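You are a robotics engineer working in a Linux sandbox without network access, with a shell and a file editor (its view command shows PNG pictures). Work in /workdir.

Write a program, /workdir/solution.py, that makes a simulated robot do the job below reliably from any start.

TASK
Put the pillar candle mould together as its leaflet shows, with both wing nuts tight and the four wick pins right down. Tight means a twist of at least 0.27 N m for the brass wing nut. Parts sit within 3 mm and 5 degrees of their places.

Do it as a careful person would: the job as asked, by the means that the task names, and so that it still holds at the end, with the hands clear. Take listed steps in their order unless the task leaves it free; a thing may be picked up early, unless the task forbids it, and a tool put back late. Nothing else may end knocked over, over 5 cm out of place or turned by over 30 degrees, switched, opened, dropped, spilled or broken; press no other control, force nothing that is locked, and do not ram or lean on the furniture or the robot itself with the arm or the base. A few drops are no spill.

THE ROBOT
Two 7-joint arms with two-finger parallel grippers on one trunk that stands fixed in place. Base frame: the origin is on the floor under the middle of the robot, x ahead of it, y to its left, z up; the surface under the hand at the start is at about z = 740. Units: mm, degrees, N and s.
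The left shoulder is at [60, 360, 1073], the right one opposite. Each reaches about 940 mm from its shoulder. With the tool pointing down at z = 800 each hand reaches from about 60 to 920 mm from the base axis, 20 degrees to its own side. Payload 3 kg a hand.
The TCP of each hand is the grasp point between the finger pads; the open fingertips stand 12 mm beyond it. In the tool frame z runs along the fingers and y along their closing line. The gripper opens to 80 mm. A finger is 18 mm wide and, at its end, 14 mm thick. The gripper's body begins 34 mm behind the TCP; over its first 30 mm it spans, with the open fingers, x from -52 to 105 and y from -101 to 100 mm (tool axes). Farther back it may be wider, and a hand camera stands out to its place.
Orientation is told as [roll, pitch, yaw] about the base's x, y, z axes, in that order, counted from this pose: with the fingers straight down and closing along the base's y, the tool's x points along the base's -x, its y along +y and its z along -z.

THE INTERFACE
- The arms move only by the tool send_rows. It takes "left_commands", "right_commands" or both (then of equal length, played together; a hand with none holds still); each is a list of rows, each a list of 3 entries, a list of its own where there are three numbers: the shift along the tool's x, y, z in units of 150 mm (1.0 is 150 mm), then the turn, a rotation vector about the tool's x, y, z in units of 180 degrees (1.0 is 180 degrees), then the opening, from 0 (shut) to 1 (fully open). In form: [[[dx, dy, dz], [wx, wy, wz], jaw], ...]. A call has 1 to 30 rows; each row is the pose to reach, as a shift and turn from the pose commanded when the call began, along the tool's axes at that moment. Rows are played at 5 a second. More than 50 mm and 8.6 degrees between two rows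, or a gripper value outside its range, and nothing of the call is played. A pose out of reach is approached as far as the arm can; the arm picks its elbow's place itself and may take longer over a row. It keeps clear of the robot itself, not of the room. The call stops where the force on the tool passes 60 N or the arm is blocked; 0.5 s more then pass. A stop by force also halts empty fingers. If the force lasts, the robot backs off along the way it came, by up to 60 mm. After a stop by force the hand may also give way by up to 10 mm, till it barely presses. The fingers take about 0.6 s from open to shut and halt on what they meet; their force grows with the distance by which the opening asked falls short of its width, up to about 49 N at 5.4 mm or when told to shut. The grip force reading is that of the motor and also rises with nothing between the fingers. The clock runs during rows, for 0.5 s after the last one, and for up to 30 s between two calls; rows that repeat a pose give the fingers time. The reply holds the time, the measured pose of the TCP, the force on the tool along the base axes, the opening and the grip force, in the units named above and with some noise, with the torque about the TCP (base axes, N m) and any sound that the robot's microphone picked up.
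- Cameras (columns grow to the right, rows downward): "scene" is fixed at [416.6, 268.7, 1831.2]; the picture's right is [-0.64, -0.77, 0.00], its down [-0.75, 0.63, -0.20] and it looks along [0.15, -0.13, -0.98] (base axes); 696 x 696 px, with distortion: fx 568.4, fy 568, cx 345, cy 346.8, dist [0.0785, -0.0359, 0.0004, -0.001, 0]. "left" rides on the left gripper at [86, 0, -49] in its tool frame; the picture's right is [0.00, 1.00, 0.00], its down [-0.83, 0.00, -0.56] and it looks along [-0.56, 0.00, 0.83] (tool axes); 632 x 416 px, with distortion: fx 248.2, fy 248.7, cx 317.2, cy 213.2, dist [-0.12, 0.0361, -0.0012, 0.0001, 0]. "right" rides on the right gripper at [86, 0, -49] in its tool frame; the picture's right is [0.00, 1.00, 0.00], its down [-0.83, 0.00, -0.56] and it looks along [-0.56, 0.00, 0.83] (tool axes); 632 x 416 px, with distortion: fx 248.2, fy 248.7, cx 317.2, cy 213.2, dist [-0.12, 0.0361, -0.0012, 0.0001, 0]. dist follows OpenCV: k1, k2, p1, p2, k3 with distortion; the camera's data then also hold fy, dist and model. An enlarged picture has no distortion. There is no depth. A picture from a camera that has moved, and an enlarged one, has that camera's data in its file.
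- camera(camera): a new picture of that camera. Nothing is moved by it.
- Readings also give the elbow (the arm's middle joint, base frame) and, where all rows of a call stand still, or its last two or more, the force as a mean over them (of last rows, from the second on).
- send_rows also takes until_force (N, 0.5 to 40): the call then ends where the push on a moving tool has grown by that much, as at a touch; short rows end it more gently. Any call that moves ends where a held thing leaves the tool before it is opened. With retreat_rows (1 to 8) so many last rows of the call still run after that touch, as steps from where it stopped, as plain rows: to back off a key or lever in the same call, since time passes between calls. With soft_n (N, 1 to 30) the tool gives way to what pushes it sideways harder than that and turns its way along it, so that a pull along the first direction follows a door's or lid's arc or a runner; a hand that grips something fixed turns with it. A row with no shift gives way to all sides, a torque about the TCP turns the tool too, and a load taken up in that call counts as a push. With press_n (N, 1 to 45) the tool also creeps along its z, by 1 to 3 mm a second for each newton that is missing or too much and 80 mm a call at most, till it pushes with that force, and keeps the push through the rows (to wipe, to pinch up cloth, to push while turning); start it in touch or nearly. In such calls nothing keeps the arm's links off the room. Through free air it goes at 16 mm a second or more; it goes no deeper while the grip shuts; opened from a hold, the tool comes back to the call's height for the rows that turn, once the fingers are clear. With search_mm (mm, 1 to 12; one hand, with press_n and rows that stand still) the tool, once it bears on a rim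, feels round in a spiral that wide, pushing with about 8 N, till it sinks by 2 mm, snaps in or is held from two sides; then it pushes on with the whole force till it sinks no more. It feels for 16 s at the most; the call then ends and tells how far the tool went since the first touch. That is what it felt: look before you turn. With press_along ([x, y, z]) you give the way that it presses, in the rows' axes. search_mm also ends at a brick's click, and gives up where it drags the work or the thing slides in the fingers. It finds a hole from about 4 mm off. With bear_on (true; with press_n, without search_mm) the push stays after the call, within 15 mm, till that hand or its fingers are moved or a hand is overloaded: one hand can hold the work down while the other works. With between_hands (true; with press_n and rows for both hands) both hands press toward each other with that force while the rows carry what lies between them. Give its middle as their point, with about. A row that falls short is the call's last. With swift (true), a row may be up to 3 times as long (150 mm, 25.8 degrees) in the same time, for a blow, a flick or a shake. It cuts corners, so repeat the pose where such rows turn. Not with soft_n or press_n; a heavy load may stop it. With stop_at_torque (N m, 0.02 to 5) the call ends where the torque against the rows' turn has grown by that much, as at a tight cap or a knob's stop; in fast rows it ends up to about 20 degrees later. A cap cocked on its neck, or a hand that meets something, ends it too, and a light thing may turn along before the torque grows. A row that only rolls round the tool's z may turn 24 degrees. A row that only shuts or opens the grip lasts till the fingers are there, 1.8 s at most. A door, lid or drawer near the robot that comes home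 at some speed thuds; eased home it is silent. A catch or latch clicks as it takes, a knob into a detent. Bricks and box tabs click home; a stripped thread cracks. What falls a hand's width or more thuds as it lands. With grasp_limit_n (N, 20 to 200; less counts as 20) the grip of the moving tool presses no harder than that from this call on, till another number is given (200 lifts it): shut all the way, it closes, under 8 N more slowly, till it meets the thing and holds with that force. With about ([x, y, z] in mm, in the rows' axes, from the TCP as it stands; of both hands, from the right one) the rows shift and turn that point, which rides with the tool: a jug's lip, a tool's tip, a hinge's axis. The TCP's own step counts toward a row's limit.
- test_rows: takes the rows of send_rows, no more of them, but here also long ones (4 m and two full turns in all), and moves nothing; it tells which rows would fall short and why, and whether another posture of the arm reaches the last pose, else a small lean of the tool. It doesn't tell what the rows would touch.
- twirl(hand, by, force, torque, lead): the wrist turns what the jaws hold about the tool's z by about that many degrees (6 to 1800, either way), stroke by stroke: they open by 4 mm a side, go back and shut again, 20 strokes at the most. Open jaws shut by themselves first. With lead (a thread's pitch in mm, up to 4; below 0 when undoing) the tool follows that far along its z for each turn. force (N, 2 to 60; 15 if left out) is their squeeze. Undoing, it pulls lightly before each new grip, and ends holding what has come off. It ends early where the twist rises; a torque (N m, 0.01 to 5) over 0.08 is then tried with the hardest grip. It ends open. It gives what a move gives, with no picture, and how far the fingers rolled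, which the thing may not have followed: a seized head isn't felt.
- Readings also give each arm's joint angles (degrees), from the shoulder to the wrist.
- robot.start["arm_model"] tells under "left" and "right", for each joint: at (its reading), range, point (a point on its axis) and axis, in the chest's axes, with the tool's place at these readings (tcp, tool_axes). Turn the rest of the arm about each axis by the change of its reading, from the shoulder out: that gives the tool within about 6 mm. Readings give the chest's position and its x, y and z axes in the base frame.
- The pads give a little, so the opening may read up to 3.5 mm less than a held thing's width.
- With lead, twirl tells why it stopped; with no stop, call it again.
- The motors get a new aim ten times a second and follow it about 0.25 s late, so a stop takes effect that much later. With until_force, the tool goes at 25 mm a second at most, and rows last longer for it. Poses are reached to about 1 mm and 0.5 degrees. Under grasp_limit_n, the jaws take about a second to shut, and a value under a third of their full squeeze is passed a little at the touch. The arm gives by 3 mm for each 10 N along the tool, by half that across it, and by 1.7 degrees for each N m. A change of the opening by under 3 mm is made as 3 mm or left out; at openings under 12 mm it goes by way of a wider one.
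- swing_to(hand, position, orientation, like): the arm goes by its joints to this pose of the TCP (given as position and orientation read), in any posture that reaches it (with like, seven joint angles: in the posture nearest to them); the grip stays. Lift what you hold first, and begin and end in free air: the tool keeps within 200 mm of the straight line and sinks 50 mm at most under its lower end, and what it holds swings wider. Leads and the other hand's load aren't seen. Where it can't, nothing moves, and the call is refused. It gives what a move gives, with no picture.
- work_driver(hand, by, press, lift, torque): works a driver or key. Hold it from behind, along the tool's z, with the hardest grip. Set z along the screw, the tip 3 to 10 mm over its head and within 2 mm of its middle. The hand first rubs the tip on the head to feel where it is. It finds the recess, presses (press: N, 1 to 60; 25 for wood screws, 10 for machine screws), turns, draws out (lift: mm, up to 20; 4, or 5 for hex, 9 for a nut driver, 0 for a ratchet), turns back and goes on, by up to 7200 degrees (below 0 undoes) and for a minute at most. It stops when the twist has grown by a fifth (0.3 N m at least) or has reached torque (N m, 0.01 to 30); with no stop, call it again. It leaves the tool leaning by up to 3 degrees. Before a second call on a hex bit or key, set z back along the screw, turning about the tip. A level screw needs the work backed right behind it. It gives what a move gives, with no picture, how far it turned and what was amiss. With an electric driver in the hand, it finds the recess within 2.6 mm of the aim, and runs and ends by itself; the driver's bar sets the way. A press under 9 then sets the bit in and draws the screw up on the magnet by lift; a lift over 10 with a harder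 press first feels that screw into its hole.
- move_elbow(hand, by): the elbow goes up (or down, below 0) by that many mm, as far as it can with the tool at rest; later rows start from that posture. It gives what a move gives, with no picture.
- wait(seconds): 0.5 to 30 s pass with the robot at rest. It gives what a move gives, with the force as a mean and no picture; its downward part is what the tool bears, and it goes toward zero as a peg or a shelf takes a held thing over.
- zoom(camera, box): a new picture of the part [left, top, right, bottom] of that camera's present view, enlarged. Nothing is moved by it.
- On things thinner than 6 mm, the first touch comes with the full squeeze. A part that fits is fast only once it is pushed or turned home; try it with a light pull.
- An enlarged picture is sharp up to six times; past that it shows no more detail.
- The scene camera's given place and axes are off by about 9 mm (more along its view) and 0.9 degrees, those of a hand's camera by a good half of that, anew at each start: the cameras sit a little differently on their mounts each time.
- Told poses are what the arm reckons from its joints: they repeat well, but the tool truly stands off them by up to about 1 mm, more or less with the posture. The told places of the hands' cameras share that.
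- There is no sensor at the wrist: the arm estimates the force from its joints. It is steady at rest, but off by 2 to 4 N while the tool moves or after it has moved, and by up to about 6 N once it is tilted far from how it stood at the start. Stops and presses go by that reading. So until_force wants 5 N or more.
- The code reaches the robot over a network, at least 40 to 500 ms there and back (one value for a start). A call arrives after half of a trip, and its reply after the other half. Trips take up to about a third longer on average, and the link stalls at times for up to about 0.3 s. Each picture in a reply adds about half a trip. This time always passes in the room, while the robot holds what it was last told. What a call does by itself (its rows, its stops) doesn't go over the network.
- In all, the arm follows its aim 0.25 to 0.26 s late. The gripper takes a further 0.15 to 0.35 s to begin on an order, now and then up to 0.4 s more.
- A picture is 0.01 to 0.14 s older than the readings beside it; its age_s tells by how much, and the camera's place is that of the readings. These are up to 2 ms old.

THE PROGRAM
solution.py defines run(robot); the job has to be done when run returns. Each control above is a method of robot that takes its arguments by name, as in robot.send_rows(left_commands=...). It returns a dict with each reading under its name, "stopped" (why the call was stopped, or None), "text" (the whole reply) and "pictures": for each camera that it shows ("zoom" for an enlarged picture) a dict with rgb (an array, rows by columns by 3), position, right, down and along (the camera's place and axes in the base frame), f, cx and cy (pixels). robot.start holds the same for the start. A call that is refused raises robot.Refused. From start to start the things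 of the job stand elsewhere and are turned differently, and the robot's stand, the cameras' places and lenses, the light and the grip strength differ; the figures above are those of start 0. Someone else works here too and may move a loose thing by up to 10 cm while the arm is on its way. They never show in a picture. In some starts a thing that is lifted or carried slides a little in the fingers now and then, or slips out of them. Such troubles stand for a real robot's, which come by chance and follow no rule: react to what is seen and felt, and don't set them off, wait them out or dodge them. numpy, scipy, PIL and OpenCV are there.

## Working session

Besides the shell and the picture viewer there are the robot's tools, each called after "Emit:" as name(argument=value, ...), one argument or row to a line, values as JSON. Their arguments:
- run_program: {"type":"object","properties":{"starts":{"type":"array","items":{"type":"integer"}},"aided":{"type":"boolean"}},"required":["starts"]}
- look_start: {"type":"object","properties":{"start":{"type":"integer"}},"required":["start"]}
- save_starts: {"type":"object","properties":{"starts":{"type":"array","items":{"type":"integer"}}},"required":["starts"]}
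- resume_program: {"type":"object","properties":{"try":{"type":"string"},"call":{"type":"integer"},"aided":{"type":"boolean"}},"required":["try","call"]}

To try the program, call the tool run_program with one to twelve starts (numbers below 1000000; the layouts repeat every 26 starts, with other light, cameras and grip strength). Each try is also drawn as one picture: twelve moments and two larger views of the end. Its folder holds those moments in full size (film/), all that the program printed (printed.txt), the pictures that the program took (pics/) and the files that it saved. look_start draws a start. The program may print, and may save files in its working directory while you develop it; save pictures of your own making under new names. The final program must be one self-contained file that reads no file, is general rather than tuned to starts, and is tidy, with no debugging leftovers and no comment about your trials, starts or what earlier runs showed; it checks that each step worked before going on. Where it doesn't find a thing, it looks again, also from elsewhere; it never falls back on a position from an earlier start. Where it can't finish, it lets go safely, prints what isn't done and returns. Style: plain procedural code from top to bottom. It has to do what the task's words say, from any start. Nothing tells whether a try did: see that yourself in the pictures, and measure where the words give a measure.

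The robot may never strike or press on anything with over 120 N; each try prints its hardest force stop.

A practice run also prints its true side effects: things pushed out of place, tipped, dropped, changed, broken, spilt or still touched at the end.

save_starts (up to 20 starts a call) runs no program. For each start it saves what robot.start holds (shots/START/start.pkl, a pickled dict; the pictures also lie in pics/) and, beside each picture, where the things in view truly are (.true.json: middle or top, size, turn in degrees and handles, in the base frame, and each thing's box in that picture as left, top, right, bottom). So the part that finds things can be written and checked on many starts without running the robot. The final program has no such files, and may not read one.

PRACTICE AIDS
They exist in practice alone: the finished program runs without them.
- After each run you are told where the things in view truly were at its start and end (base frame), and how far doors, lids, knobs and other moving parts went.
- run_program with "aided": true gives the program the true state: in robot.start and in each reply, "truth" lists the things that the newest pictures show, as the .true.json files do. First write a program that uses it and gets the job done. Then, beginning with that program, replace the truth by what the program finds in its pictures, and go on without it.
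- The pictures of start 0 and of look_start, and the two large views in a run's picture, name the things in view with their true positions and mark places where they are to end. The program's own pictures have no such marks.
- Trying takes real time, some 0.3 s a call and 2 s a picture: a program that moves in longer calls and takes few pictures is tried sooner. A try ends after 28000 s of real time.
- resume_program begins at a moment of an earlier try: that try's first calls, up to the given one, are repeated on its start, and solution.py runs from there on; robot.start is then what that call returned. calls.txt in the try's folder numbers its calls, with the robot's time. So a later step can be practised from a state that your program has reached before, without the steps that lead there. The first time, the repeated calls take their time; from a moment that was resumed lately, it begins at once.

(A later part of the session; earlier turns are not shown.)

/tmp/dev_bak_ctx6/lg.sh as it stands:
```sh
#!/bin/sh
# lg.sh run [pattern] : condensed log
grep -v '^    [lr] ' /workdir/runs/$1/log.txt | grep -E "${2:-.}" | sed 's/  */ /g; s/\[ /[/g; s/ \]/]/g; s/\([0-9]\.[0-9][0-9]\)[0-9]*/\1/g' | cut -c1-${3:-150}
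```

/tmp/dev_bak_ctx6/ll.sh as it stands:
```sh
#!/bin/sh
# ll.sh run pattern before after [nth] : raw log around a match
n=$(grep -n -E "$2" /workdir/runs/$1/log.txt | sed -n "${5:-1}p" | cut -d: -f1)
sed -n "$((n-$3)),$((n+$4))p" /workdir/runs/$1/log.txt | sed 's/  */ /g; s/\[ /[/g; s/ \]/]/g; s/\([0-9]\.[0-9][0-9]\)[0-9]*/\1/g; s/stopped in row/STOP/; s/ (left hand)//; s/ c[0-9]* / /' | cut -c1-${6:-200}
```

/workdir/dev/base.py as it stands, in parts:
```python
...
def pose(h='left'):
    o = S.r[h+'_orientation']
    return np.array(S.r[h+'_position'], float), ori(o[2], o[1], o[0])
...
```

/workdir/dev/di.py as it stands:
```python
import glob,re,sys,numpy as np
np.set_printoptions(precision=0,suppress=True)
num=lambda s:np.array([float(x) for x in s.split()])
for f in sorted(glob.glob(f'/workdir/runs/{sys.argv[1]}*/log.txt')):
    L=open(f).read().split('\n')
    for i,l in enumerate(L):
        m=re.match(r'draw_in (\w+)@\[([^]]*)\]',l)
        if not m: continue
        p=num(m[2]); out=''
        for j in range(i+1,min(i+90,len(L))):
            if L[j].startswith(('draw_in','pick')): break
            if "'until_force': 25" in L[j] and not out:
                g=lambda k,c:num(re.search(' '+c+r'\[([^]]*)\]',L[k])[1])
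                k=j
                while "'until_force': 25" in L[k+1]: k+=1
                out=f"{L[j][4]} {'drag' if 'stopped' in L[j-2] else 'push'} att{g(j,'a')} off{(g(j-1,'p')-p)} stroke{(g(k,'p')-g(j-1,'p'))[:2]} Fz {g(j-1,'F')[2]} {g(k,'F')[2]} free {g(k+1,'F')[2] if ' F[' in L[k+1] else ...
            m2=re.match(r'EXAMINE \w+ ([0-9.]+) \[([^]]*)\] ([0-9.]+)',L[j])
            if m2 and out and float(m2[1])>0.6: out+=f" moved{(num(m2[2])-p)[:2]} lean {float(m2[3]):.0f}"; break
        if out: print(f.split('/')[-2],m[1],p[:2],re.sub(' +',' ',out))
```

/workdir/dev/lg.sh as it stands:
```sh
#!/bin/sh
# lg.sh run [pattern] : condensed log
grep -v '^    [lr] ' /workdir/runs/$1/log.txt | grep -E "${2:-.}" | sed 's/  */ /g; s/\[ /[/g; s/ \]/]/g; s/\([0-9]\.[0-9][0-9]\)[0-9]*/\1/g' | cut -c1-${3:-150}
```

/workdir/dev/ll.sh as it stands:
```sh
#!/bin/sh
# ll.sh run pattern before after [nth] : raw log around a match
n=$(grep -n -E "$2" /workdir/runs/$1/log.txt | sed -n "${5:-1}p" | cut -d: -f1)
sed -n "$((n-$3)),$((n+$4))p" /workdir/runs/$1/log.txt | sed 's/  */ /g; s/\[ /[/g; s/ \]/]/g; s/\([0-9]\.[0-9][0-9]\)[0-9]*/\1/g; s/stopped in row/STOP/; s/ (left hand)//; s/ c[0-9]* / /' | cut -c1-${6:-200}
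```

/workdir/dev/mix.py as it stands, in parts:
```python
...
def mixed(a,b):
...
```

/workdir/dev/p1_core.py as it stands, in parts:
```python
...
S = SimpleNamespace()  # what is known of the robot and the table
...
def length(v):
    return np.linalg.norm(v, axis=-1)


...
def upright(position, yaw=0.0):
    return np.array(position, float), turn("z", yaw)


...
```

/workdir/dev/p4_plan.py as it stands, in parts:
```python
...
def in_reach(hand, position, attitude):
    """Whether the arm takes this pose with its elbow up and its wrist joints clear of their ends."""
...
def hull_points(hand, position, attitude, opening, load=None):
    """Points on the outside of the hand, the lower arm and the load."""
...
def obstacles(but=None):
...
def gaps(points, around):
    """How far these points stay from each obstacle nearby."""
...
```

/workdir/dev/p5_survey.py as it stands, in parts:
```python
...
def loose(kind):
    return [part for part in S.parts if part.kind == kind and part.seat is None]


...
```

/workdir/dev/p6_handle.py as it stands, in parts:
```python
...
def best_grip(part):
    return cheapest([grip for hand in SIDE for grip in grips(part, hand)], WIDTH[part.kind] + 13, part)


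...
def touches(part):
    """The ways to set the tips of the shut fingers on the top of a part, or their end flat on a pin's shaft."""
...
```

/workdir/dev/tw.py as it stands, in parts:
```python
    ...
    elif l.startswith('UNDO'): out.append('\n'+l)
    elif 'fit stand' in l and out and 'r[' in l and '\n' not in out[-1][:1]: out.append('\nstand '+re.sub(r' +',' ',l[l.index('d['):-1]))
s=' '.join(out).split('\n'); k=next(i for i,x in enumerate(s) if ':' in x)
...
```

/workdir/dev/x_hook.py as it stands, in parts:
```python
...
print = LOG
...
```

```bash
cd /workdir/dev; cat lr.sh; awk '/^draw_in plug/{n++} n==1||n==2||n==12' ../runs/053_start41/log.txt | sed 's/  */ /g; s/ q\[[^]]*\]//; s/{"\(left\|right\) joints.*//; s/ T[0-9]* c[0-9]*//; s/ E-\?[0-9]*//' | cut -c1-190 | head -70
```

```text
#!/bin/sh
# like ll.sh but shorter lines
./ll.sh "$1" "$2" $3 $4 ${5:-1} 400 | sed -E 's/ e\[[^]]*\]//; s/ q\[[^]]*\] E-?[0-9]+//; s/ T[0-9]+ / /; s/; the commanded pose.*//; s/; the comm.*//; s/until_force/uf/; s/stop_at_torque/sat/' | sed "s| g[0-9.]* | |; s|{.left joints.*||; s|{.right joints.*||" | cut -c1-${6:-170}
draw_in plug@[934.4 419.05 749.6 ] namespace(hand='left', position=array([9 [-37.69 13.4 -0. ] False
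 l 6r e[-0.58 0.14 -0.77] p[638.9 118.8 945.4] a[-115.6 0.3 -0.4] F[-1.4 -1.6 -0.7] Tz0.17 o60.3 g0.1 t272.0 
 l 2r e[-0.18 0.14 0.33] p[639.3 118.8 946.5] a[-115.6 0.3 -0.4] F[-2. -0.7 -1.9] Tz0.13 o60.3 g0.0 t273.2 
 l 21r e[ 0.99 -0.03 -0.48] p[836. 386.4 945.7] a[41.1 0.2 0.1] F[-0.3 -0.3 -1.1] Tz0.26 o60.3 g0.1 t278.0 
 l 3r e[ 0.13 -0.3 -0.37] p[854.7 412.9 945.8] a[56.9 0. 0. ] F[-0.6 0.8 -2.1] Tz0.11 o60.3 g0.1 t279.2 
 l 6r e[ 0.33 -0.3 -0.77] p[854.9 412.9 945.4] a[56.6 -9.2 35.9] F[-1.5 -1.3 -1.3] Tz0.47 o60.3 g0.1 t281.1 
 l 3r e[ 0.12 -0.18 -0.57] p[939.5 418.7 945.6] a[56.6 -9.1 35.8] F[-0.5 -2.7 -1.2] Tz0.56 o60.3 g0.0 t282.3 
 l 3r e[-0.08 -0.58 0.23] p[939.3 418.3 856.4] a[57.1 -9.2 35.9] F[ 0.3 -0.9 0. ] Tz0.34 o60.3 g0.1 t286.7 {'until_force': 15} 
 fit plug v44 q0.86 n144 d[ 6.49 1.69 -0.03] r[ 0.03 0.02 -0.75]
draw_in plug@[940.89 420.73 749.57] namespace(hand='left', position=array([9 [-122.48 43.57 -0. ] False
 l 5r e[0.05 0.55 0.14] p[939.4 419.2 936.4] a[57.1 -9.1 35.9] F[-1.6 -0.4 -0.4] Tz0.46 o60.3 g0.1 t294.7 
 l 3r e[ 0.02 -0.17 0.14] p[936.8 418.2 936.4] a[65. 0.4 36.2] F[-0.1 -0.6 -1.4] Tz0.35 o60.3 g0.1 t296.0 
 l 3r e[ 0.42 -0.07 -0.79] p[937.2 418.3 854.7] a[64.9 0. 36.1] F[-1.5 -0.3 -1.1] Tz0.39 o60.3 g0.1 t297.2 
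 fit plug v45 q0.86 n154 d[ 0.1 0.15 -0.02] r[0.02 0.04 1.05]
 l 3r e[ 0.35 -0.24 -0.07] p[937.3 418.1 855.1] a[64.9 -0.1 36.1] F[-1.7 -0.1 -1. ] Tz0.38 o0.0 g37.9 t299.4 
 l 2r e[ 0.41 -0.41 -0.07] p[937.3 418.1 855.1] a[64.9 -0.1 36.1] F[-1.5 -0.1 -1.2] Tz0.37 o0.0 g38.8 t300.5 
 l 21r e[-0.24 0.64 0.46] p[936.7 419.1 797.2] a[64.9 -0.1 36.1] F[-2.2 -2. -0.9] Tz0.36 o0.0 g38.5 t305.3 {'until_force': 7} 
 l 10r e[ 0.41 0.19 16.34] p[937.3 418.7 786.8] a[64.9 0. 36.1] F[-0.3 -0.6 0.3] Tz0.42 o0.0 g38.7 t307.0 {'until_force': 7} stopped in row 6 (left hand): the force on the tool changed by as
 l 2r e[-0.09 0.29 2.9 ] p[936.8 418.8 786.7] a[64.9 -0.2 36.3] F[ 0.2 -1.9 2.5] Tz0.42 o0.0 g38.8 t308.1 
 l 21r e[-0.52 -0.63 -2.44] p[862.1 444.4 782.5] a[64.9 -0.1 36.1] F[ 0. -0.9 -0.2] Tz0.4 o0.0 g38.0 t312.9 {'until_force': 15} 
 l 14r e[ 0.3 -0.08 -0.1 ] p[814.7 462. 783.7] a[64.9 -0.1 36.1] F[-1.2 -0.4 -1.1] Tz0.28 o0.0 g38.4 t316.3 {'until_force': 15} 
 l 3r e[-0.32 0.15 0.34] p[814.2 462.2 834.1] a[64.9 -0.1 36.1] F[-2.3 -0.4 -0.8] Tz0.31 o0.0 g39.0 t317.5 
examine plug@[867.5 447.02 749.54] [867.51 447.01 770.6 ]
 l 3r e[0.01 0.69 0.19] p[814.4 462.8 876.7] a[65. -0.2 36.2] F[-0.9 -0.4 -1.3] Tz0.28 o79.9 g0.1 t319.3 
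 l 6r e[-0.09 -0.21 -0.71] p[814.3 461.9 875.8] a[64.9 0. 0. ] F[-0.6 -0.1 -1.8] Tz0.28 o79.9 g0.1 t321.1 
 l 21r e[ 0.05 0.62 -0.03] p[833.1 443.9 876.4] a[-95.1 0.2 0.1] F[-1.5 -0.6 -1.4] Tz0.24 o79.9 g0.1 t326.0 
 l 9r e[0.27 0.02 0.19] p[840.8 435.8 876.7] a[-159. -0.3 -0.3] F[-0.3 -0.3 -1.5] Tz0.2 o79.9 g0.0 t328.4 
 l 3r e[-0.23 -0.28 -0.11] p[840.3 435.5 876.4] a[-158.9 14.8 -0.2] F[-0.6 -0.9 -2.2] Tz0.28 o79.9 g0.1 t329.6 
 l 2r e[-0.13 0.02 -0.21] p[840.4 435.8 866.3] a[-158.5 15.3 0.1] F[-0.3 0.2 -1.4] Tz0.17 o79.9 g0.1 t330.6 
 l 4r e[0.32 0.11 0.64] p[840.8 435.9 933.3] a[-158.5 15.2 0.1] F[ 0.1 0. -2.3] Tz0.22 o79.9 g0.1 t332.3 
 l 21r e[-0.11 -0.68 -0.09] p[839.2 436.1 932.6] a[-2.4 2. 0.1] F[-1.4 -0.8 -1.5] Tz0.26 o79.9 g0.0 t337.1 
 l 4r e[0.19 0.78 0.24] p[839.3 437.7 932.9] a[21.2 0.1 0.1] F[-1.1 1.1 -1.7] Tz0.14 o79.9 g0.0 t338.5 
 recognise plug v[46, 47] at [867.51 447.01 770.6 ]
EXAMINE plug 0.9186046511627907 [941.2 421.34 764.19] 1.3062556829701992
draw_in plug@[936.46 422.59 749.6 ] namespace(hand='left', position=array([9 [-39.98 1.11 0. ] False
 l 2r e[ 0. 0.44 -0.14] p[ 830.6 416.7 1003.1] a[20.3 0.1 0. ] F[-0.5 0.2 -1.8] Tz0.04 o59.6 g0.0 t906.2 
 l 5r e[ 0. 0.91 -0.5 ] p[853.6 416.5 949.1] a[49.1 -0.2 0.1] F[-0.5 -0.2 0.4] Tz0.3 o59.6 g0.1 t907.8 
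 l 6r e[-0.1 0.01 0.2 ] p[853.5 415.6 949.8] a[49.2 -9.2 36.1] F[-1.4 -0.9 -0.2] Tz0.27 o59.6 g0.1 t909.8 
 l 3r e[-0. -0.38 0.3 ] p[933.4 420.8 949.9] a[49.1 -8.9 35.9] F[-1.2 -0.5 -0.6] Tz0.22 o59.6 g0.0 t911.0 
 l 4r e[-0.1 -0.08 -0.17] p[933.3 421.1 856. ] a[49.2 -8.9 36. ] F[-1.3 -0.9 -0.6] Tz0.39 o59.6 g0.2 t915.6 {'until_force': 15} 
 fit plug v82 q0.95 n147 d[-0.71 0.27 -0.05] r[-0.01 0.06 -0.84]
 l 3r e[ 0.04 -0.05 -0.1 ] p[933.4 421.1 856. ] a[49.2 -8.9 36. ] F[-1.2 -0.7 -0.7] Tz0.37 o0.0 g38.8 t918.1 
 l 2r e[ 0.7 -0.45 -0.1 ] p[933.4 421. 856. ] a[49.2 -8.9 36. ] F[-1.5 -0.8 -0.6] Tz0.39 o0.0 g38.6 t919.1 
 l 21r e[ 0.31 -0.19 -0.18] p[933.1 421.2 797.3] a[49.2 -8.9 36. ] F[ 0. -0.8 1. ] Tz0.33 o0.0 g38.4 t924.0 {'until_force': 7} 
 l 10r e[ 1.4 -0.25 11.58] p[934.1 421.2 782.7] a[49.1 -8.9 36. ] F[-1.7 -0.7 -0.3] Tz0.36 o0.0 g39.2 t926.2 {'until_force': 7} stopped in row 8 (left hand): the force on the tool changed by
 l 2r e[ 0.2 -0.25 3.4 ] p[932.9 421.2 783.1] a[49.2 -9.1 36.2] F[ 1.3 -0.9 2.8] Tz0.38 o0.0 g38.6 t927.2 
 l 12r e[19.78 1.04 8.9 ] p[912.5 423.6 788.6] a[ 49.4 -10. 37. ] F[ 0.8 -0.7 3.1] Tz0.34 o0.0 g38.2 t929.5 {'until_force': 15} stopped in row 8 (left hand): the force on the tool changed by
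 l 3r e[-1.5 -0.6 -2.2] p[911. 423. 836.4] a[49.3 -9.9 36.9] F[-1.3 -0.3 -0.1] Tz0.31 o0.0 g38.5 t930.8 
examine plug@[911.76 423.52 749.55] [911.77 423.52 770.6 ]
 l 5r e[0.4 0.1 0.37] p[911.4 423.1 935.3] a[49.4 -9.9 37.1] F[ 0.5 -0.5 -0.4] Tz0.19 o79.5 g0.0 t932.5 
 l 3r e[ 0.05 -0.14 0.27] p[856.2 418.8 935.2] a[49.4 -9.9 37.1] F[ 0.1 -2.1 -1.9] Tz0.34 o79.5 g0.0 t933.7 
 l 6r e[0.55 0.66 0.07] p[856.7 419.6 935. ] a[49.3 0.2 -0.2] F[-1. 0.7 -2.7] Tz0.18 o79.5 g0.1 t935.7 
 l 21r e[0.82 0.04 0.36] p[856.2 416.4 935.3] a[-106.2 0.3 0.1] F[-2. -0.6 -0.2] Tz0.18 o79.5 g0.1 t940.6 
 l 8r e[-0.04 -0.16 0.27] p[855. 415.2 935.2] a[-160.9 0. -0.1] F[-0.8 0.3 0.1] Tz0.18 o79.5 g0.1 t942.8 
 l 3r e[-0.24 -0.16 0.27] p[854.8 415.2 935.2] a[-160.7 14.9 -0.2] F[-0.8 0.3 -0.5] Tz0.23 o79.5 g0.1 t944.0 
 l 3r e[ 0.27 0.11 -0.93] p[900.2 418.6 934. ] a[-160.7 14.9 0.2] F[ 1. -0.7 0.1] Tz0.22 o79.5 g0.1 t945.3 
 l 2r e[ 0.36 -0.13 0. ] p[900.4 418.4 949.6] a[-160.7 15. 0.2] F[-0.6 -0.1 -0.6] Tz0.14 o79.5 g0.0 t946.5 
 l 3r e[-0.18 0.24 0.7 ] p[840. 414.6 950.3] a[-160.7 15.1 0.1] F[-1.3 -0.3 0.1] Tz0.12 o79.5 g0.1 t947.8 
 l 21r e[0.17 0.43 0.2 ] p[ 806.8 390.3 1073.4] a[-4.3 2. 0.3] F[-1. 0.6 -1.8] Tz0.16 o79.5 g0.0 t952.6 
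 l 4r e[0.1 0.02 0.2 ] p[ 801.7 386.2 1091.9] a[19.2 0.1 0. ] F[-2.1 0.1 -0.6] Tz0.14 o79.5 g0.0 t954.0 
 recognise plug v[83, 84] at [911.77 423.52 770.6 ]
EXAMINE plug 0.9278350515463918 [928.03 425.61 764.9 ] 1.7318735199291704
```

```bash
cd /workdir/dev; grep -h "^DR plug" ../runs/05[01]_*/log.txt | sed 's/  */ /g' | cut -c1-120; python3 di.py 04 | grep -E "plug|nut" | cut -c1-170 | head -30
```

```text
DR plug t0 r36 d50 pre2 o0 b0: touch-4.8 end-5.1 F7.1 3.8 moved [ 40. -18.] lean0
DR plug t0 r36 d0 pre4 o0 b-8: touch-1.2 end-1.7 F13.2 13.2 moved [33. -1.] lean0
DR plug t15 r36 d0 pre3 o0 b-8: touch-2.3 end-4.4 F6.1 3.8 moved [35. -2.] lean0
040_start2 nut [533. 317.] l push att[-31. -0. 0.] off[ 3. 6. 19.] stroke[23. 76.] Fz 2.4 0.4 free -0.1 moved[ 2. -1.] lean 90
040_start2 nut [535. 316.] l push att[-48. 0. -0.] off[ 4. 6. 20.] stroke[-80. -1.] Fz 0.6 0.1 free -0.9 moved[-2. -2.] lean 90
040_start2 nut [533. 314.] l push att[-24. -0. 0.] off[ 4. 6. 19.] stroke[-77. -25.] Fz 2.4 0.1 free -0.4 moved[-1. -0.] lean 90
040_start2 nut [532. 314.] l push att[-48. 0. -0.] off[ 4. 6. 19.] stroke[23. 76.] Fz 1.2 1.0 free -0.3 moved[1. 1.] lean 90
040_start2 nut [534. 315.] l push att[ 24. -15. 0.] off[ 7. 7. 21.] stroke[-77. 25.] Fz 1.4 0.6 free 0.3 moved[-6. 2.] lean 90
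040_start2 nut [527. 316.] l push att[-48. -0. -0.] off[ 3. 5. 19.] stroke[-76. -24.] Fz 1.1 1.2 free 0.6
040_start7 nut [541.  34.] l push att[-21. -0. 0.] off[ 2. 6. 19.] stroke[-48. 64.] Fz -1.9 -3.0 free -1.6 moved[-3. 9.] lean 90
040_start7 nut [538.  43.] l push att[-28. -0. 0.] off[ 3. 7. 19.] stroke[-67. -47.] Fz 0.0 -1.7 free -1.1 moved[-9. -6.] lean 1
041_start15 plug [941. 419.] l drag att[-111. 0. -36.] off[-4. 0. 35.] stroke[-33. 21.] Fz 0.5 3.5 free 3.3
041_start15 plug [909. 444.] l drag att[ 67. -15. 31.] off[ 6. -5. 36.] stroke[-74. 25.] Fz 1.3 7.4 free 7.4
041_start2 nut [533. 317.] l push att[-31. -0. -0.] off[3. 6. 5.] stroke[24. 76.] Fz 1.3 0.1 free -0.3
042_start10 plug [933. 414.] l drag att[-96. 0. -36.] off[ 5. 0. 31.] stroke[-40. -0.] Fz 3.3 3.9 free 1.0 moved[-39. 0.] lean 1
042_start3 nut [652. 258.] l push att[-7. -0. -0.] off[-10. -31. 7.] stroke[ 6. 50.] Fz 2.5 -0.4 free -0.8 moved[ 4. 39.] lean 91
042_start3 nut [655. 298.] l drag att[ 23. -30. 0.] off[-3. 6. 21.] stroke[-6. 38.] Fz 6.1 4.6 free -1.4 moved[-7. 38.] lean 90
048_start10 plug [933. 414.] l drag att[-112. 0. -36.] off[ 5. -1. 31.] stroke[-40. 0.] Fz 3.3 5.6 free 1.0 moved[-35. -1.] lean 1
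048_start15 plug [940. 419.] l drag att[65. -0. 36.] off[-4. -1. 36.] stroke[-122. 43.] Fz 2.8 2.1 free -0.5 moved[-8. 3.] lean 1
048_start15 plug [932. 422.] l drag att[65. 0. 36.] off[ 3. -1. 31.] stroke[-122. 44.] Fz 2.8 3.9 free -0.4 moved[-122. 43.] lean 2
048_start4 nut [ 642. -134.] l drag att[-67. -0. -36.] off[10. 2. 24.] stroke[-128. -15.] Fz 6.3 4.5 free -0.8 moved[-122. -12.] lean 91
049_start10 plug [933. 414.] l drag att[72. -0. 36.] off[ 6. -1. 31.] stroke[-38. 12.] Fz 4.5 5.4 free 1.3 moved[-89. -28.] lean 179
049_start15 plug [941. 419.] l drag att[65. -0. 36.] off[-4. -1. 36.] stroke[-32. 24.] Fz 3.7 -1.6 free -0.4 moved[-1. 1.] lean 1
049_start15 plug [939. 420.] l drag att[65. -0. 36.] off[-4. -1. 35.] stroke[-122. 43.] Fz 2.0 -0.9 free 0.0 moved[-12. 4.] lean 1
049_start15 plug [927. 424.] l drag att[66. -0. 36.] off[ 4. -2. 31.] stroke[-37. 13.] Fz 1.9 3.5 free -0.9 moved[-51. 21.] lean 2
```

```bash
cd /workdir/dev; cat fm.py; python3 fm.py 0.7 2 053_start41:45 46 47 84 2>&1 | tail -3
```

```text
# fm.py scale cols run:view ... : overlays from several runs
exec(open('/workdir/dev/off.py').read())
import sys
ims=[]
for a in sys.argv[3:]:
    if ':' in a: r,a=a.split(':'); d=f'/workdir/runs/{r}/'
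    v=loadv(d+f'v{int(a):03d}.pkl'); im=v.rgb.copy()
    for f in sorted(glob.glob(d+f'f{int(a):03d}_*')):
        name,guess,spread,reach,bl,axes,pose,q,*sh=pickle.load(open(f,'rb'))
        overlay(v,sh[0],pose,bl,im,(255,0,255) if q>0.6 else (255,255,0))
    cv2.putText(im,f'{r[-2:]}:{a}',(5,25),0,0.8,(255,255,255),2); ims.append(im)
show(ims,int(sys.argv[2]),float(sys.argv[1]))
```

```bash
cd /workdir/dev; cat > g8.py <<'E'
exec(open('/workdir/dev/g3.py').read().split("for a,b,kind")[0])
for a,b,kind,xy,dx in [(15,15,'plug',(941,421),3),(10,10,'plug',(933,414),0),(15,7,'plug',(957,391),0),(1,26,'plug',(961,442),0),(15,12,'plug',(879,624),0),(12,12,'plug',(880,636),0)]:
    mixed(a,b); part=min(loose(kind),key=lambda p:length(p.pose[0][:2]-xy)); part.pose=(part.pose[0]+(dx,dx,0),part.pose[1])
    oth=sorted([p for p in S.parts if p is not part and p.kind in('plug','tube','guide')],key=lambda p:length(p.pose[0]-part.pose[0]))
    print(a,b,part.pose[0].round(), S.table)
    for n in range(5):
        g=best_grip(part); around=obstacles(part)
        ways=[w for w in touches(part) if in_reach(*w[:3]) and gaps(hull_points(*w[:3],0),around).min()>.5]
        good=[w for w in ways if w[3]<30]
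        print('  ',n,'grip',g and (g.attitude.round().tolist(),round(g.cost),round(g.gap)),len(ways),len(good),sorted({(int(w[2][1]),int(w[2][2])) for w in good})[:12], 'next',oth[n].kind,round(length(oth[n].pose[0]-part.pose[0])))
        if g: break
        oth[n].pose=upright((0,0,0))
E
python3 g8.py
```

```text
15 15 [941. 421. 749.] 749.3
   0 grip None 6 1 [(15, -36)] next tube 127
   1 grip None 46 12 [(-15, -36), (-9, -36), (0, -36), (9, -36), (15, -36)] next tube 229
   2 grip None 88 26 [(-36, -36), (-36, -29), (-29, -36), (-22, -36), (-15, -36), (-9, -36), (0, -36), (9, -36), (15, -36), (44, -36), (44, 36), (52, -36)] next plug 247
   3 grip None 88 26 [(-36, -36), (-36, -29), (-29, -36), (-22, -36), (-15, -36), (-9, -36), (0, -36), (9, -36), (15, -36), (44, -36), (44, 36), (52, -36)] next tube 326
   4 grip None 94 27 [(-36, -36), (-36, -29), (-29, -36), (-22, -36), (-15, -36), (-9, -36), (0, -36), (9, -36), (15, -36), (44, -36), (44, 36), (52, -36)] next plug 344
10 10 [929. 413. 748.] 747.6
   0 grip ([-21.0, -30.0, 0.0], 44, 2) 150 54 [(-36, -15), (-36, -9), (-36, 0), (-36, 9), (-36, 15), (-36, 22), (-36, 29), (-29, -22), (-29, -15), (-22, -29), (-22, -22), (-15, -36)] next tube 145
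15 7 [957. 391. 749.] 749.3
   0 grip None 0 0 [] next tube 124
   1 grip None 1 0 [] next tube 226
   2 grip None 5 0 [] next plug 244
   3 grip None 5 0 [] next tube 323
   4 grip None 13 3 [(52, -36), (52, -29), (52, -22)] next plug 340
1 26 [961. 442. 739.] 738.8
   0 grip None 0 0 [] next tube 182
   1 grip None 9 0 [] next tube 223
   2 grip None 9 0 [] next plug 312
   3 grip None 9 0 [] next tube 366
   4 grip None 9 0 [] next plug 461
15 12 [879. 624. 749.] 749.3
   0 grip None 38 13 [(-36, -15), (-15, -22), (-9, -36), (-9, 36), (0, -36), (0, -29), (0, 36), (9, -36), (9, -29)] next tube 124
   1 grip None 203 75 [(-36, -29), (-36, -22), (-36, -15), (-36, 36), (-29, -36), (-29, -29), (-29, -22), (-22, -36), (-22, -29), (-22, -22), (-15, -36), (-15, -29)] next tube 226
   2 grip None 258 97 [(-36, -36), (-36, -29), (-36, -22), (-36, -15), (-36, 36), (-29, -36), (-29, -29), (-29, -22), (-22, -36), (-22, -29), (-22, -22), (-15, -36)] next plug 244
   3 grip None 258 97 [(-36, -36), (-36, -29), (-36, -22), (-36, -15), (-36, 36), (-29, -36), (-29, -29), (-29, -22), (-22, -36), (-22, -29), (-22, -22), (-15, -36)] next tube 323
   4 grip None 258 97 [(-36, -36), (-36, -29), (-36, -22), (-36, -15), (-36, 36), (-29, -36), (-29, -29), (-29, -22), (-22, -36), (-22, -29), (-22, -22), (-15, -36)] next plug 340
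12 12 [878. 632. 745.] 745.4
   0 grip None 32 17 [(-36, 22), (-36, 29), (-36, 36), (-15, -36), (-9, -36), (0, -36), (0, -29), (0, 36), (9, -29), (9, 36), (15, -22), (36, -36)] next tube 85
   1 grip ([-17.0, -30.0, 0.0], 44, 1) 249 111 [(-36, -29), (-36, -22), (-36, -15), (-36, -9), (-36, 0), (-36, 9), (-36, 15), (-36, 22), (-36, 29), (-36, 36), (-29, -29), (-29, -22)] next tube 146
```

```bash
cd /workdir/dev; cat > ln.sh <<'E'
#!/bin/sh
# ln.sh RUN_startN from to [width]: raw log lines, compact
sed -n "$2,$3p" /workdir/runs/$1/log.txt | sed -E 's/ +/ /g; s/\[ /[/g; s/ \]/]/g; s/ e\[[^]]*\]//; s/ q\[[^]]*\] E-?[0-9]+//; s/ T[0-9]+ c[0-9]+//; s/\{"(left|right) joints.*//; s/stopped in row ([0-9]+) \(\w+ hand\): the (force on the tool )?/!\1 /; s/until_force/uf/; s/stop_at_torque/sat/; s/, .grasp_limit_n.: 35//; s/([0-9]\.[0-9]{2})[0-9]+/\1/g' | cut -c1-${4:-150}
E
chmod +x ln.sh
grep -n -E "^Setback|not in its" ../runs/053_start40/log.txt ../runs/053_start37/log.txt | cut -c13-110; ./ln.sh 053_start40 660 672; n=$(grep -n -m1 "not seen on its rod" ../runs/053_start40/log.txt | cut -d: -f1); echo; ./ln.sh 053_start40 $((n-14)) $n
```

```text
start40/log.txt:533:Setback: the nut is not seen on its rod
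start40/log.txt:930:Setback: the guide for the pin is not in its place
start40/log.txt:966:A guide is not in its place.
start40/log.txt:1024:Setback: the pin is not where it was
start37/log.txt:245:Setback: the arm stopped on its way: stopped in row 5 (left hand): the held th
 r 2r p[660.4 62.8 853.1] a[-33. 0.1 0.1] F[1. -0.1 1.4] Tz0.23 o25.7 g0.0 t837.1 
 r 2r p[660.1 62.5 877.1] a[-33.1 -0. -0.1] F[0.6 -1.1 0.7] Tz0.03 o25.7 g0.1 t838.1 
 fit nut v105 q0.88 n52 d[0.61 -0.11 -0.25] r[-0.24 -0.12 -10.1]
NUT [0.61 -0.11 0.91] -3.18 1.07
 r 10r p[659.4 62.8 877.1] a[152.8 0.2 0.2] F[0. -0.3 1.] Tz0.28 o25.7 g0.1 t841.0 
 r 6r p[660.1 62.5 852.8] a[152.8 0.2 0.2] F[0.8 -0.1 1.] Tz0.24 o25.7 g0.1 t842.8 {'uf': 10} 
 r 20r p[660.1 63. 852.7] a[105.8 -0.1 0.1] F[0.2 0. 0.8] Tz0.05 o19.9 g0.0 t845.5 {'sat': 0.42} !11 passed its limit at 60 
 r 1r p[660. 62.9 853.9] a[104.4 -0. 0.1] F[0.6 -0.2 1.3] Tz0.03 o19.9 g0.0 t846.3 
TW [-0.21] 104.4 19.9
 r 20r p[660.5 62.9 853.1] a[9. -0.1 0.1] F[1.1 -2. 0.3] Tz1.15 o19.5 g32.8 t853.3 {'sat': 0.42} !20 torque grew by the amount asked; the co 
 r 1r p[660.5 62.9 853.1] a[8.9 0. 0.1] F[0.5 -2.2 1.] Tz1.54 o18.7 g31.2 t854.0 
TW [1.3] 8.9 18.7
 l pause {'stops so far': '1, the hardest at 60 N'}

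REST nut 0.37 [2.9 -1.3 5.8]
 l 8r p[664.1 62. 859.2] a[-16.3 -0.4 0.2] F[4. -4.8 0.1] Tz0.06 o38.6 g35.4 t642.7 
 l 8r p[661.3 61.2 859.1] a[-76.1 -0.4 0.4] F[2.6 -8.6 -1.6] Tz-0.04 o38.6 g36.1 t644.9 
 l 8r p[660.3 61.6 858.6] a[-136.4 -0.4 0.3] F[-3.4 -12. 2.4] Tz0.13 o38.6 g35.2 t647.1 
 l 8r p[660.5 62.6 858.5] a[-196.4 -0.3 0.2] F[-6. -13.6 2.8] Tz0.17 o38.6 g35.8 t649.3 
 l 4r p[660. 62.7 858.4] a[-196.4 -0.3 0.3] F[-2.9 -14.2 -3.2] Tz0.1 o38.6 g35.4 t651.8 
PULL [-0.3 0.1 -0.1] [-2.9 -14.2 -3.2]
 l 2r p[660.1 62.7 858.4] a[-196.4 -0.3 0.3] F[-2.9 -14.1 -3.3] Tz0.08 o38.6 g36.1 t652.8 
 l 3r p[660. 62.5 858.4] a[-196.4 -0.3 0.4] F[-0.3 -1.9 -1.7] Tz0.12 o50.3 g0.0 t654.8 
 l 4r p[662.5 69.5 918.8] a[-195.9 -0.1 0.9] F[-2.3 -1.9 -1.8] Tz0.01 o50.3 g0.0 t656.2 
screw_down nut@[660.04 62.73 842.98] left 1.4
 l 4r p[663.3 62.2 918.7] a[-176.4 -0.4 -0.2] F[-0.9 -1. -2.] Tz0.06 o26.5 g0.0 t657.6 
 l 2r p[663.2 62.2 882.7] a[-176.4 -0.1 0.1] F[-0.7 -1.2 -1.] Tz0.11 o26.5 g0.0 t659.8 {'uf': 15} 
 fit nut v84 q0.94 n59 d[-2.8 -0.31 -0.29] r[0.18 0.04 -1.37]
Setback: the nut is not seen on its rod
```

```bash
cd /workdir/dev; ./ln.sh 053_start37 236 246; ./lg.sh 053_start37 "fit stand|^===|unwind|STATE" 90 | awk '/fit stand/{if(p++%2==0)print;next}1' | tail -n +6 | tr '\n' ';' | sed 's/ fit stand//g; s/ T[0-9]*//g' | cut -c1-2200; echo; grep -B2 "^unwind" ../runs/053_start3[78]/log.txt | grep -o "p\[[^]]*\] a\[[^]]*\]\|q\[[^]]*\]" | sed 's/  */ /g' | paste - - 
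```

```text
pick tube@[605.06 503.87 735.7] namespace(hand='left', position=array([6
 l 7r p[604. 503.7 888.2] a[-90. 0.1 -0.1] F[1.1 -0.7 -1.4] Tz-0.09 o56.4 g0.1 t385.0 
 l 2r p[604.7 503.8 863.5] a[-89.9 0.1 0.2] F[0.3 -1.5 0.6] Tz-0.08 o56.4 g0.1 t386.3 
 fit tube v48 q0.96 n173 d[0.05 -0.01 -0.03] r[-0.06 -0. 0.27]
 l 2r p[605.2 503.9 819.] a[-90.4 0. 0.] F[-2. -1.8 0.3] Tz-0.13 o56.4 g0.1 t388.2 
 l 5r p[604.7 503.8 793.7] a[-90.4 0.1 0.] F[-0.3 -1.2 -1.2] Tz-0.04 o56.4 g0.0 t390.4 {'uf': 10} 
 l 3r p[604.8 503.7 793.8] a[-90.4 0. 0.] F[-0.5 -1.3 -1.1] Tz-0.04 o43.2 g31.1 t392.3 {'grasp_limit_n': 200} 
insert tube@[605.11 503.86 735.67] -27.0 -87.69
 l 7r p[604.7 504. 903.3] a[-90.4 0.1 -0.1] F[0.9 -1.5 -1.8] Tz-0.29 o0.0 g4.6 t394.4 !5 held thing left the tool; the commanded p 
Setback: the arm stopped on its way: !5 held thing left the tool; the commanded pose is now the measured one
clear_hand left
=== plug -27.0 t172.5;=== plug 27.0 t199.5; v32 q0.95 n76 d[-0.15 0.06 -0.] r[-0. 0. -0.];=== plug 81.0 t225.9;STATE tube t333.5;=== tube -81.0 t333.5;=== tube -27.0 t381.7; v49 q0.96 n253 d[-0.3 -0.44 -0.01] r[0. 0. 0.01];unwind left;=== tube -27.0 t505.9;=== tube 27.0 t546.0;=== tube 81.0 t587.7;unwind left;STATE plate t742.4;=== plate 0.0 t742.4; v85 q0.98 n79 d[-0.25 0.03 -0.] r[0. -0. -0.];STATE nut t770.4;=== nut -128.0 t770.4;=== nut 128.0 t919.1;STATE snug t1091.7; v122 q0.97 n145 d[0. -0.05 -0.02] r[0. 0. 0.];STATE guide t1361.5;=== guide -81.0 t1361.5;=== guide -27.0 t1388.3;=== guide 27.0 t1415.7;=== guide 81.0 t1482.5;STATE pin t1644.8;=== pin -81.0 t1644.8;=== pin -27.0 t1685.5;=== pin 27.0 t1727.0;=== pin 81.0 t1768.5; v157 q0.95 n144 d[0.04 -0.68 -0.02] r[0. -0. -0.];STATE end t1853.0;

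p[570.2 563.9 991.2] a[-60. -0.1 0. ]	q[ 86 -19 -105 123 -23 53 -65]
p[694.1 111.1 877.7] a[-72.3 -0.8 0.1]	q[-123 -45 136 94 37 54 -72]
```

```bash
cd /workdir/dev; ./ln.sh 053_start40 912 931 120; ./ln.sh 053_start40 940 1060 110 | grep -v "^ [lr] " | grep -v "fit "
```

```text
 l 2r p[672.4 270.5 918.2] a[56.4 0.1 0.1] F[-0.9 -2.1 -2.2] Tz0.06 o35.1 g0.1 t1132.1 
 fit pin v126 q0.67 n32 d[0.47 1.48 -0.18] r[0.42 0.49 -0.04]
=== pin -27.0 t1132.1 T2792
pick pin@[721.53 -105.68 737.2] namespace(hand='left', position=array([
 l 2r p[672.5 270.4 921.5] a[56.4 0.1 0.1] F[-0.1 -0.2 -1.9] Tz0.0 o26.1 g0.0 t1133.5 
 l 10r p[713.8 -100. 920.4] a[19.8 -10. 0.] F[-0.3 -0.1 -2.1] Tz0.1 o26.1 g0.0 t1136.2 
 l 2r p[721.6 -105.6 920.2] a[19.9 -10. 0.] F[-2.4 -0.6 -0.7] Tz-0.06 o26.1 g0.1 t1137.2 
 fit pin v127 q0.94 n68 d[2.46 2.83 -0.07] r[0.81 -1.79 3.66]
 l 2r p[720.8 -104.2 876.1] a[19.8 -10. 0.] F[-1.3 -1.9 -2.5] Tz0.22 o26.1 g0.2 t1138.4 
 l 5r p[720.8 -104.4 850.5] a[19.9 -10. 0.] F[-1.4 -1.8 -1.] Tz0.21 o26.1 g0.0 t1140.2 {'uf': 10} 
 l 3r p[720.8 -104.4 850.5] a[19.8 -10. 0.] F[-1.4 -1.9 -0.9] Tz0.22 o12.9 g35.9 t1141.8 {'grasp_limit_n': 200} 
insert pin@[723.99 -102.85 737.13] -27.0 19.72
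 l 7r p[720.4 -104.9 992.1] a[19.8 -10. 0.] F[-1.4 -1.5 -2.6] Tz0.21 o12.9 g35.8 t1143.8 
 l 9r p[669.3 216.2 992.8] a[19.7 -8. 0.1] F[-1.8 -0.7 -2.1] Tz0.02 o12.9 g36.1 t1146.4 
 l 2r p[669.9 215.8 970.5] a[19.7 -8. 0.1] F[-1.4 -1.8 -3.2] Tz0.2 o12.9 g36.0 t1147.4 
 fit pin v128 q0.91 n75 d[1.02 0.05 -0.02] r[0.15 1.41 -0.06]
 fit guide v128 q0.40 n46 d[-0.32 -0.69 -0.] r[0. -0. -0.]
ARM [-0.32 -0.69 -0.] 0.39
Setback: the guide for the pin is not in its place
clear_hand left
clear_hand right
look_at_mould 
audit_loose_parts 
audit_mould [namespace(hand='left', lens={'position'
A guide is not in its place.
search guide@[670.15 217.06 829.6]
examine guide@[670.15 217.06 829.6] [670.15 217.06 836.63]
 recognise guide v[137, 138] at [670.15 217.06 836.63]
EXAMINE guide 0.90 [669.6 213.87 840.38] 22.01
pick guide@[669.37 211.24 833.86] namespace(hand='left', position=array([6
set_down guide@[669.38 210.34 833.83]
=== guide -27.0 t1225.3 T2889
pick guide@[500.38 119.72 732.2] namespace(hand='left', position=array([5
insert guide@[499.93 119.49 732.09] -27.0 -100.18
ARM [-0.18 0.06 0.] 0.91
REST guide 0.43 [-0.2 -1.1 -0.9]
=== pin -27.0 t1247.3 T2926
pick pin@[455.96 325.42 732.2] namespace(hand='left', position=array([4
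examine pin@[455.96 325.42 732.2] [455.96 325.42 839.88]
 recognise pin v[145, 146] at [455.96 325.42 839.88]
EXAMINE pin 0.0 [529.01 360.35 841.61] 17.05
Setback: the pin is not where it was
clear_hand left
clear_hand right
look_at_mould 
audit_loose_parts 
search pin@[455.96 325.42 732.2]
examine pin@[455.96 325.42 732.2] [455.96 325.42 738.88]
 recognise pin v[154, 155] at [455.96 325.42 738.88]
EXAMINE pin 0.17 [431.29 346.1 871.8] 93.34
```

```bash
cd /workdir/dev; ./ln.sh 053_start40 830 912 125 | grep -E "fit|uf|o4[89]|o5[0-9]|===" | cut -c1-110 | head -40; python3 fm.py 0.55 3 053_start40:117 118 119 120 121 122 124 125 126 128 2>&1 | tail -3
```

```text
 fit guide v116 q0.90 n124 d[1.16 -0.1 -0.62] r[-0.25 0.43 0.]
 fit plate v116 q0.77 n72 d[0.03 -0.08 0.] r[-0. 0. -0.]
 l 7r p[669.9 216.2 849.4] a[-118.1 -0.5 0.4] F[-1.6 -0.4 -0.8] Tz0.2 o36.7 g35.9 t1051.8 {'uf': 8} !7 changed
 l 3r p[669.9 216.2 849.4] a[-118.1 -0.5 0.4] F[-1.3 -1.1 -1.4] Tz0.21 o48.8 g0.1 t1053.4 
 l 4r p[669.9 216. 909.5] a[-118.1 -0.5 0.4] F[-1.1 -1.2 -1.9] Tz0.07 o48.8 g0.0 t1054.9 
 fit guide v117 q0.92 n162 d[-0.21 -1.04 -0.34] r[-0.1 0.1 0.01]
=== guide 27.0 t1054.9 T2663
 l 13r p[563.3 93.6 909.5] a[-22.8 -0.2 -0.1] F[-0.3 -1.8 -1.3] Tz0.06 o51.5 g0.0 t1058.5 
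 l 3r p[563.4 93.3 821.2] a[-22.9 -0.2 -0.1] F[-1.3 -0.9 -0.3] Tz-0.02 o51.5 g0.0 t1059.9 
 fit guide v118 q0.95 n169 d[-0.29 0.85 -0.14] r[0. 0.01 -2.73]
 l 2r p[562.9 94. 776.4] a[-22.8 -0.2 -0.1] F[-0.1 -1.9 -1.6] Tz0.11 o51.5 g0.1 t1061.1 
 l 5r p[562.8 94.2 751.5] a[-22.9 -0.2 -0.1] F[-0.3 -0.5 -1.4] Tz0.3 o51.5 g0.0 t1062.9 {'uf': 10} 
 fit guide v119 q0.81 n117 d[0.92 -0.39 -0.54] r[0.14 0.62 0.01]
 fit plate v119 q0.97 n69 d[-0.12 -0.03 0.] r[-0. -0. 0.]
 l 7r p[666.6 163. 849.2] a[-62.8 -0.9 0.1] F[-1.6 -1.2 -2.1] Tz0.2 o35.9 g36.1 t1072.8 {'uf': 8} !7 changed b
 l 3r p[666.6 163. 849.2] a[-62.8 -0.9 0.1] F[-1.7 -1.1 -2.1] Tz0.21 o49.1 g0.1 t1074.4 
 l 4r p[666.2 163.1 909.] a[-62.8 -0.9 0.1] F[-1.7 -1.1 -1.8] Tz-0.02 o49.1 g0.1 t1075.8 
 fit guide v120 q0.94 n162 d[0.48 -1.2 -0.37] r[-0.04 0.05 -0.03]
=== guide 81.0 t1075.8 T2693
 l 17r p[668.9 -21.5 909.2] a[63.1 -0.1 0.] F[-1.8 -0.3 -1.7] Tz0.15 o49.1 g0.1 t1080.2 
 l 3r p[668.7 -21.1 822.] a[63. -0.1 0.] F[-0.7 -1.1 -2.7] Tz0.12 o49.1 g0.0 t1081.4 
 fit guide v121 q0.90 n170 d[0.17 0.63 -0.1] r[0. -0. 1.18]
 l 3r p[668.3 -21.1 776.5] a[63. -0.1 0.] F[-2.3 -0.1 -1.] Tz0.17 o49.1 g0.1 t1082.8 
 l 5r p[668.7 -21.1 751.5] a[63. -0.1 0.] F[-1.1 -0.1 -0.3] Tz0.27 o49.1 g0.1 t1084.8 {'uf': 10} 
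 l 2r p[663. 109.4 866.4] a[76.1 0.2 -0.1] F[-1.5 -2.1 -1.1] Tz0.25 o37.1 g36.0 t1091.9 {'uf': 15} 
 fit guide v122 q0.85 n124 d[0.43 -0.01 -0.28] r[-0.2 0.2 0.01]
 fit plate v122 q0.94 n80 d[0.02 -0.37 -0.] r[0. 0. 0.]
 l 7r p[663. 108.9 849.2] a[76.6 -0.3 0.] F[-1.4 -1.5 -2.2] Tz0.25 o37.1 g35.7 t1095.1 {'uf': 8} !7 changed by
 l 3r p[663. 108.9 849.2] a[76.6 -0.3 0.] F[-1.4 -1.5 -2.1] Tz0.25 o48.0 g0.0 t1096.7 
 l 4r p[662.9 109.2 908.5] a[76.6 -0.3 0.1] F[-0.4 -1.9 -1.5] Tz0.14 o48.0 g0.0 t1098.0 
 fit guide v123 q0.93 n160 d[0.17 0.42 -0.36] r[0.34 0.09 0.05]
=== pin -81.0 t1098.0 T2724
 fit pin v124 q0.96 n69 d[-2.56 3.48 -0.07] r[1.36 1.07 -2.29]
 l 5r p[682.7 -94.5 851.4] a[9. -0. -0.1] F[-1.6 -1.3 -1.2] Tz0.15 o26.1 g0.1 t1105.3 {'uf': 10} 
 fit pin v125 q0.92 n68 d[0.21 0.17 0.] r[-0.1 0.52 -0.01]
 fit guide v125 q0.92 n81 d[0.19 0.26 0.] r[-0. 0. 0.]
 l 19r p[673.4 269.7 877.] a[48.7 -1.3 1.5] F[-0.3 -0.4 -1.5] Tz0.25 o12.9 g35.7 t1118.1 {'uf': 8} 
 l 19r p[673.5 270.1 872.9] a[56.9 0.1 0.1] F[-1.4 -1.7 -0.2] Tz0.11 o0.0 g28.4 t1129.6 {'uf': 10} !18 changed
```

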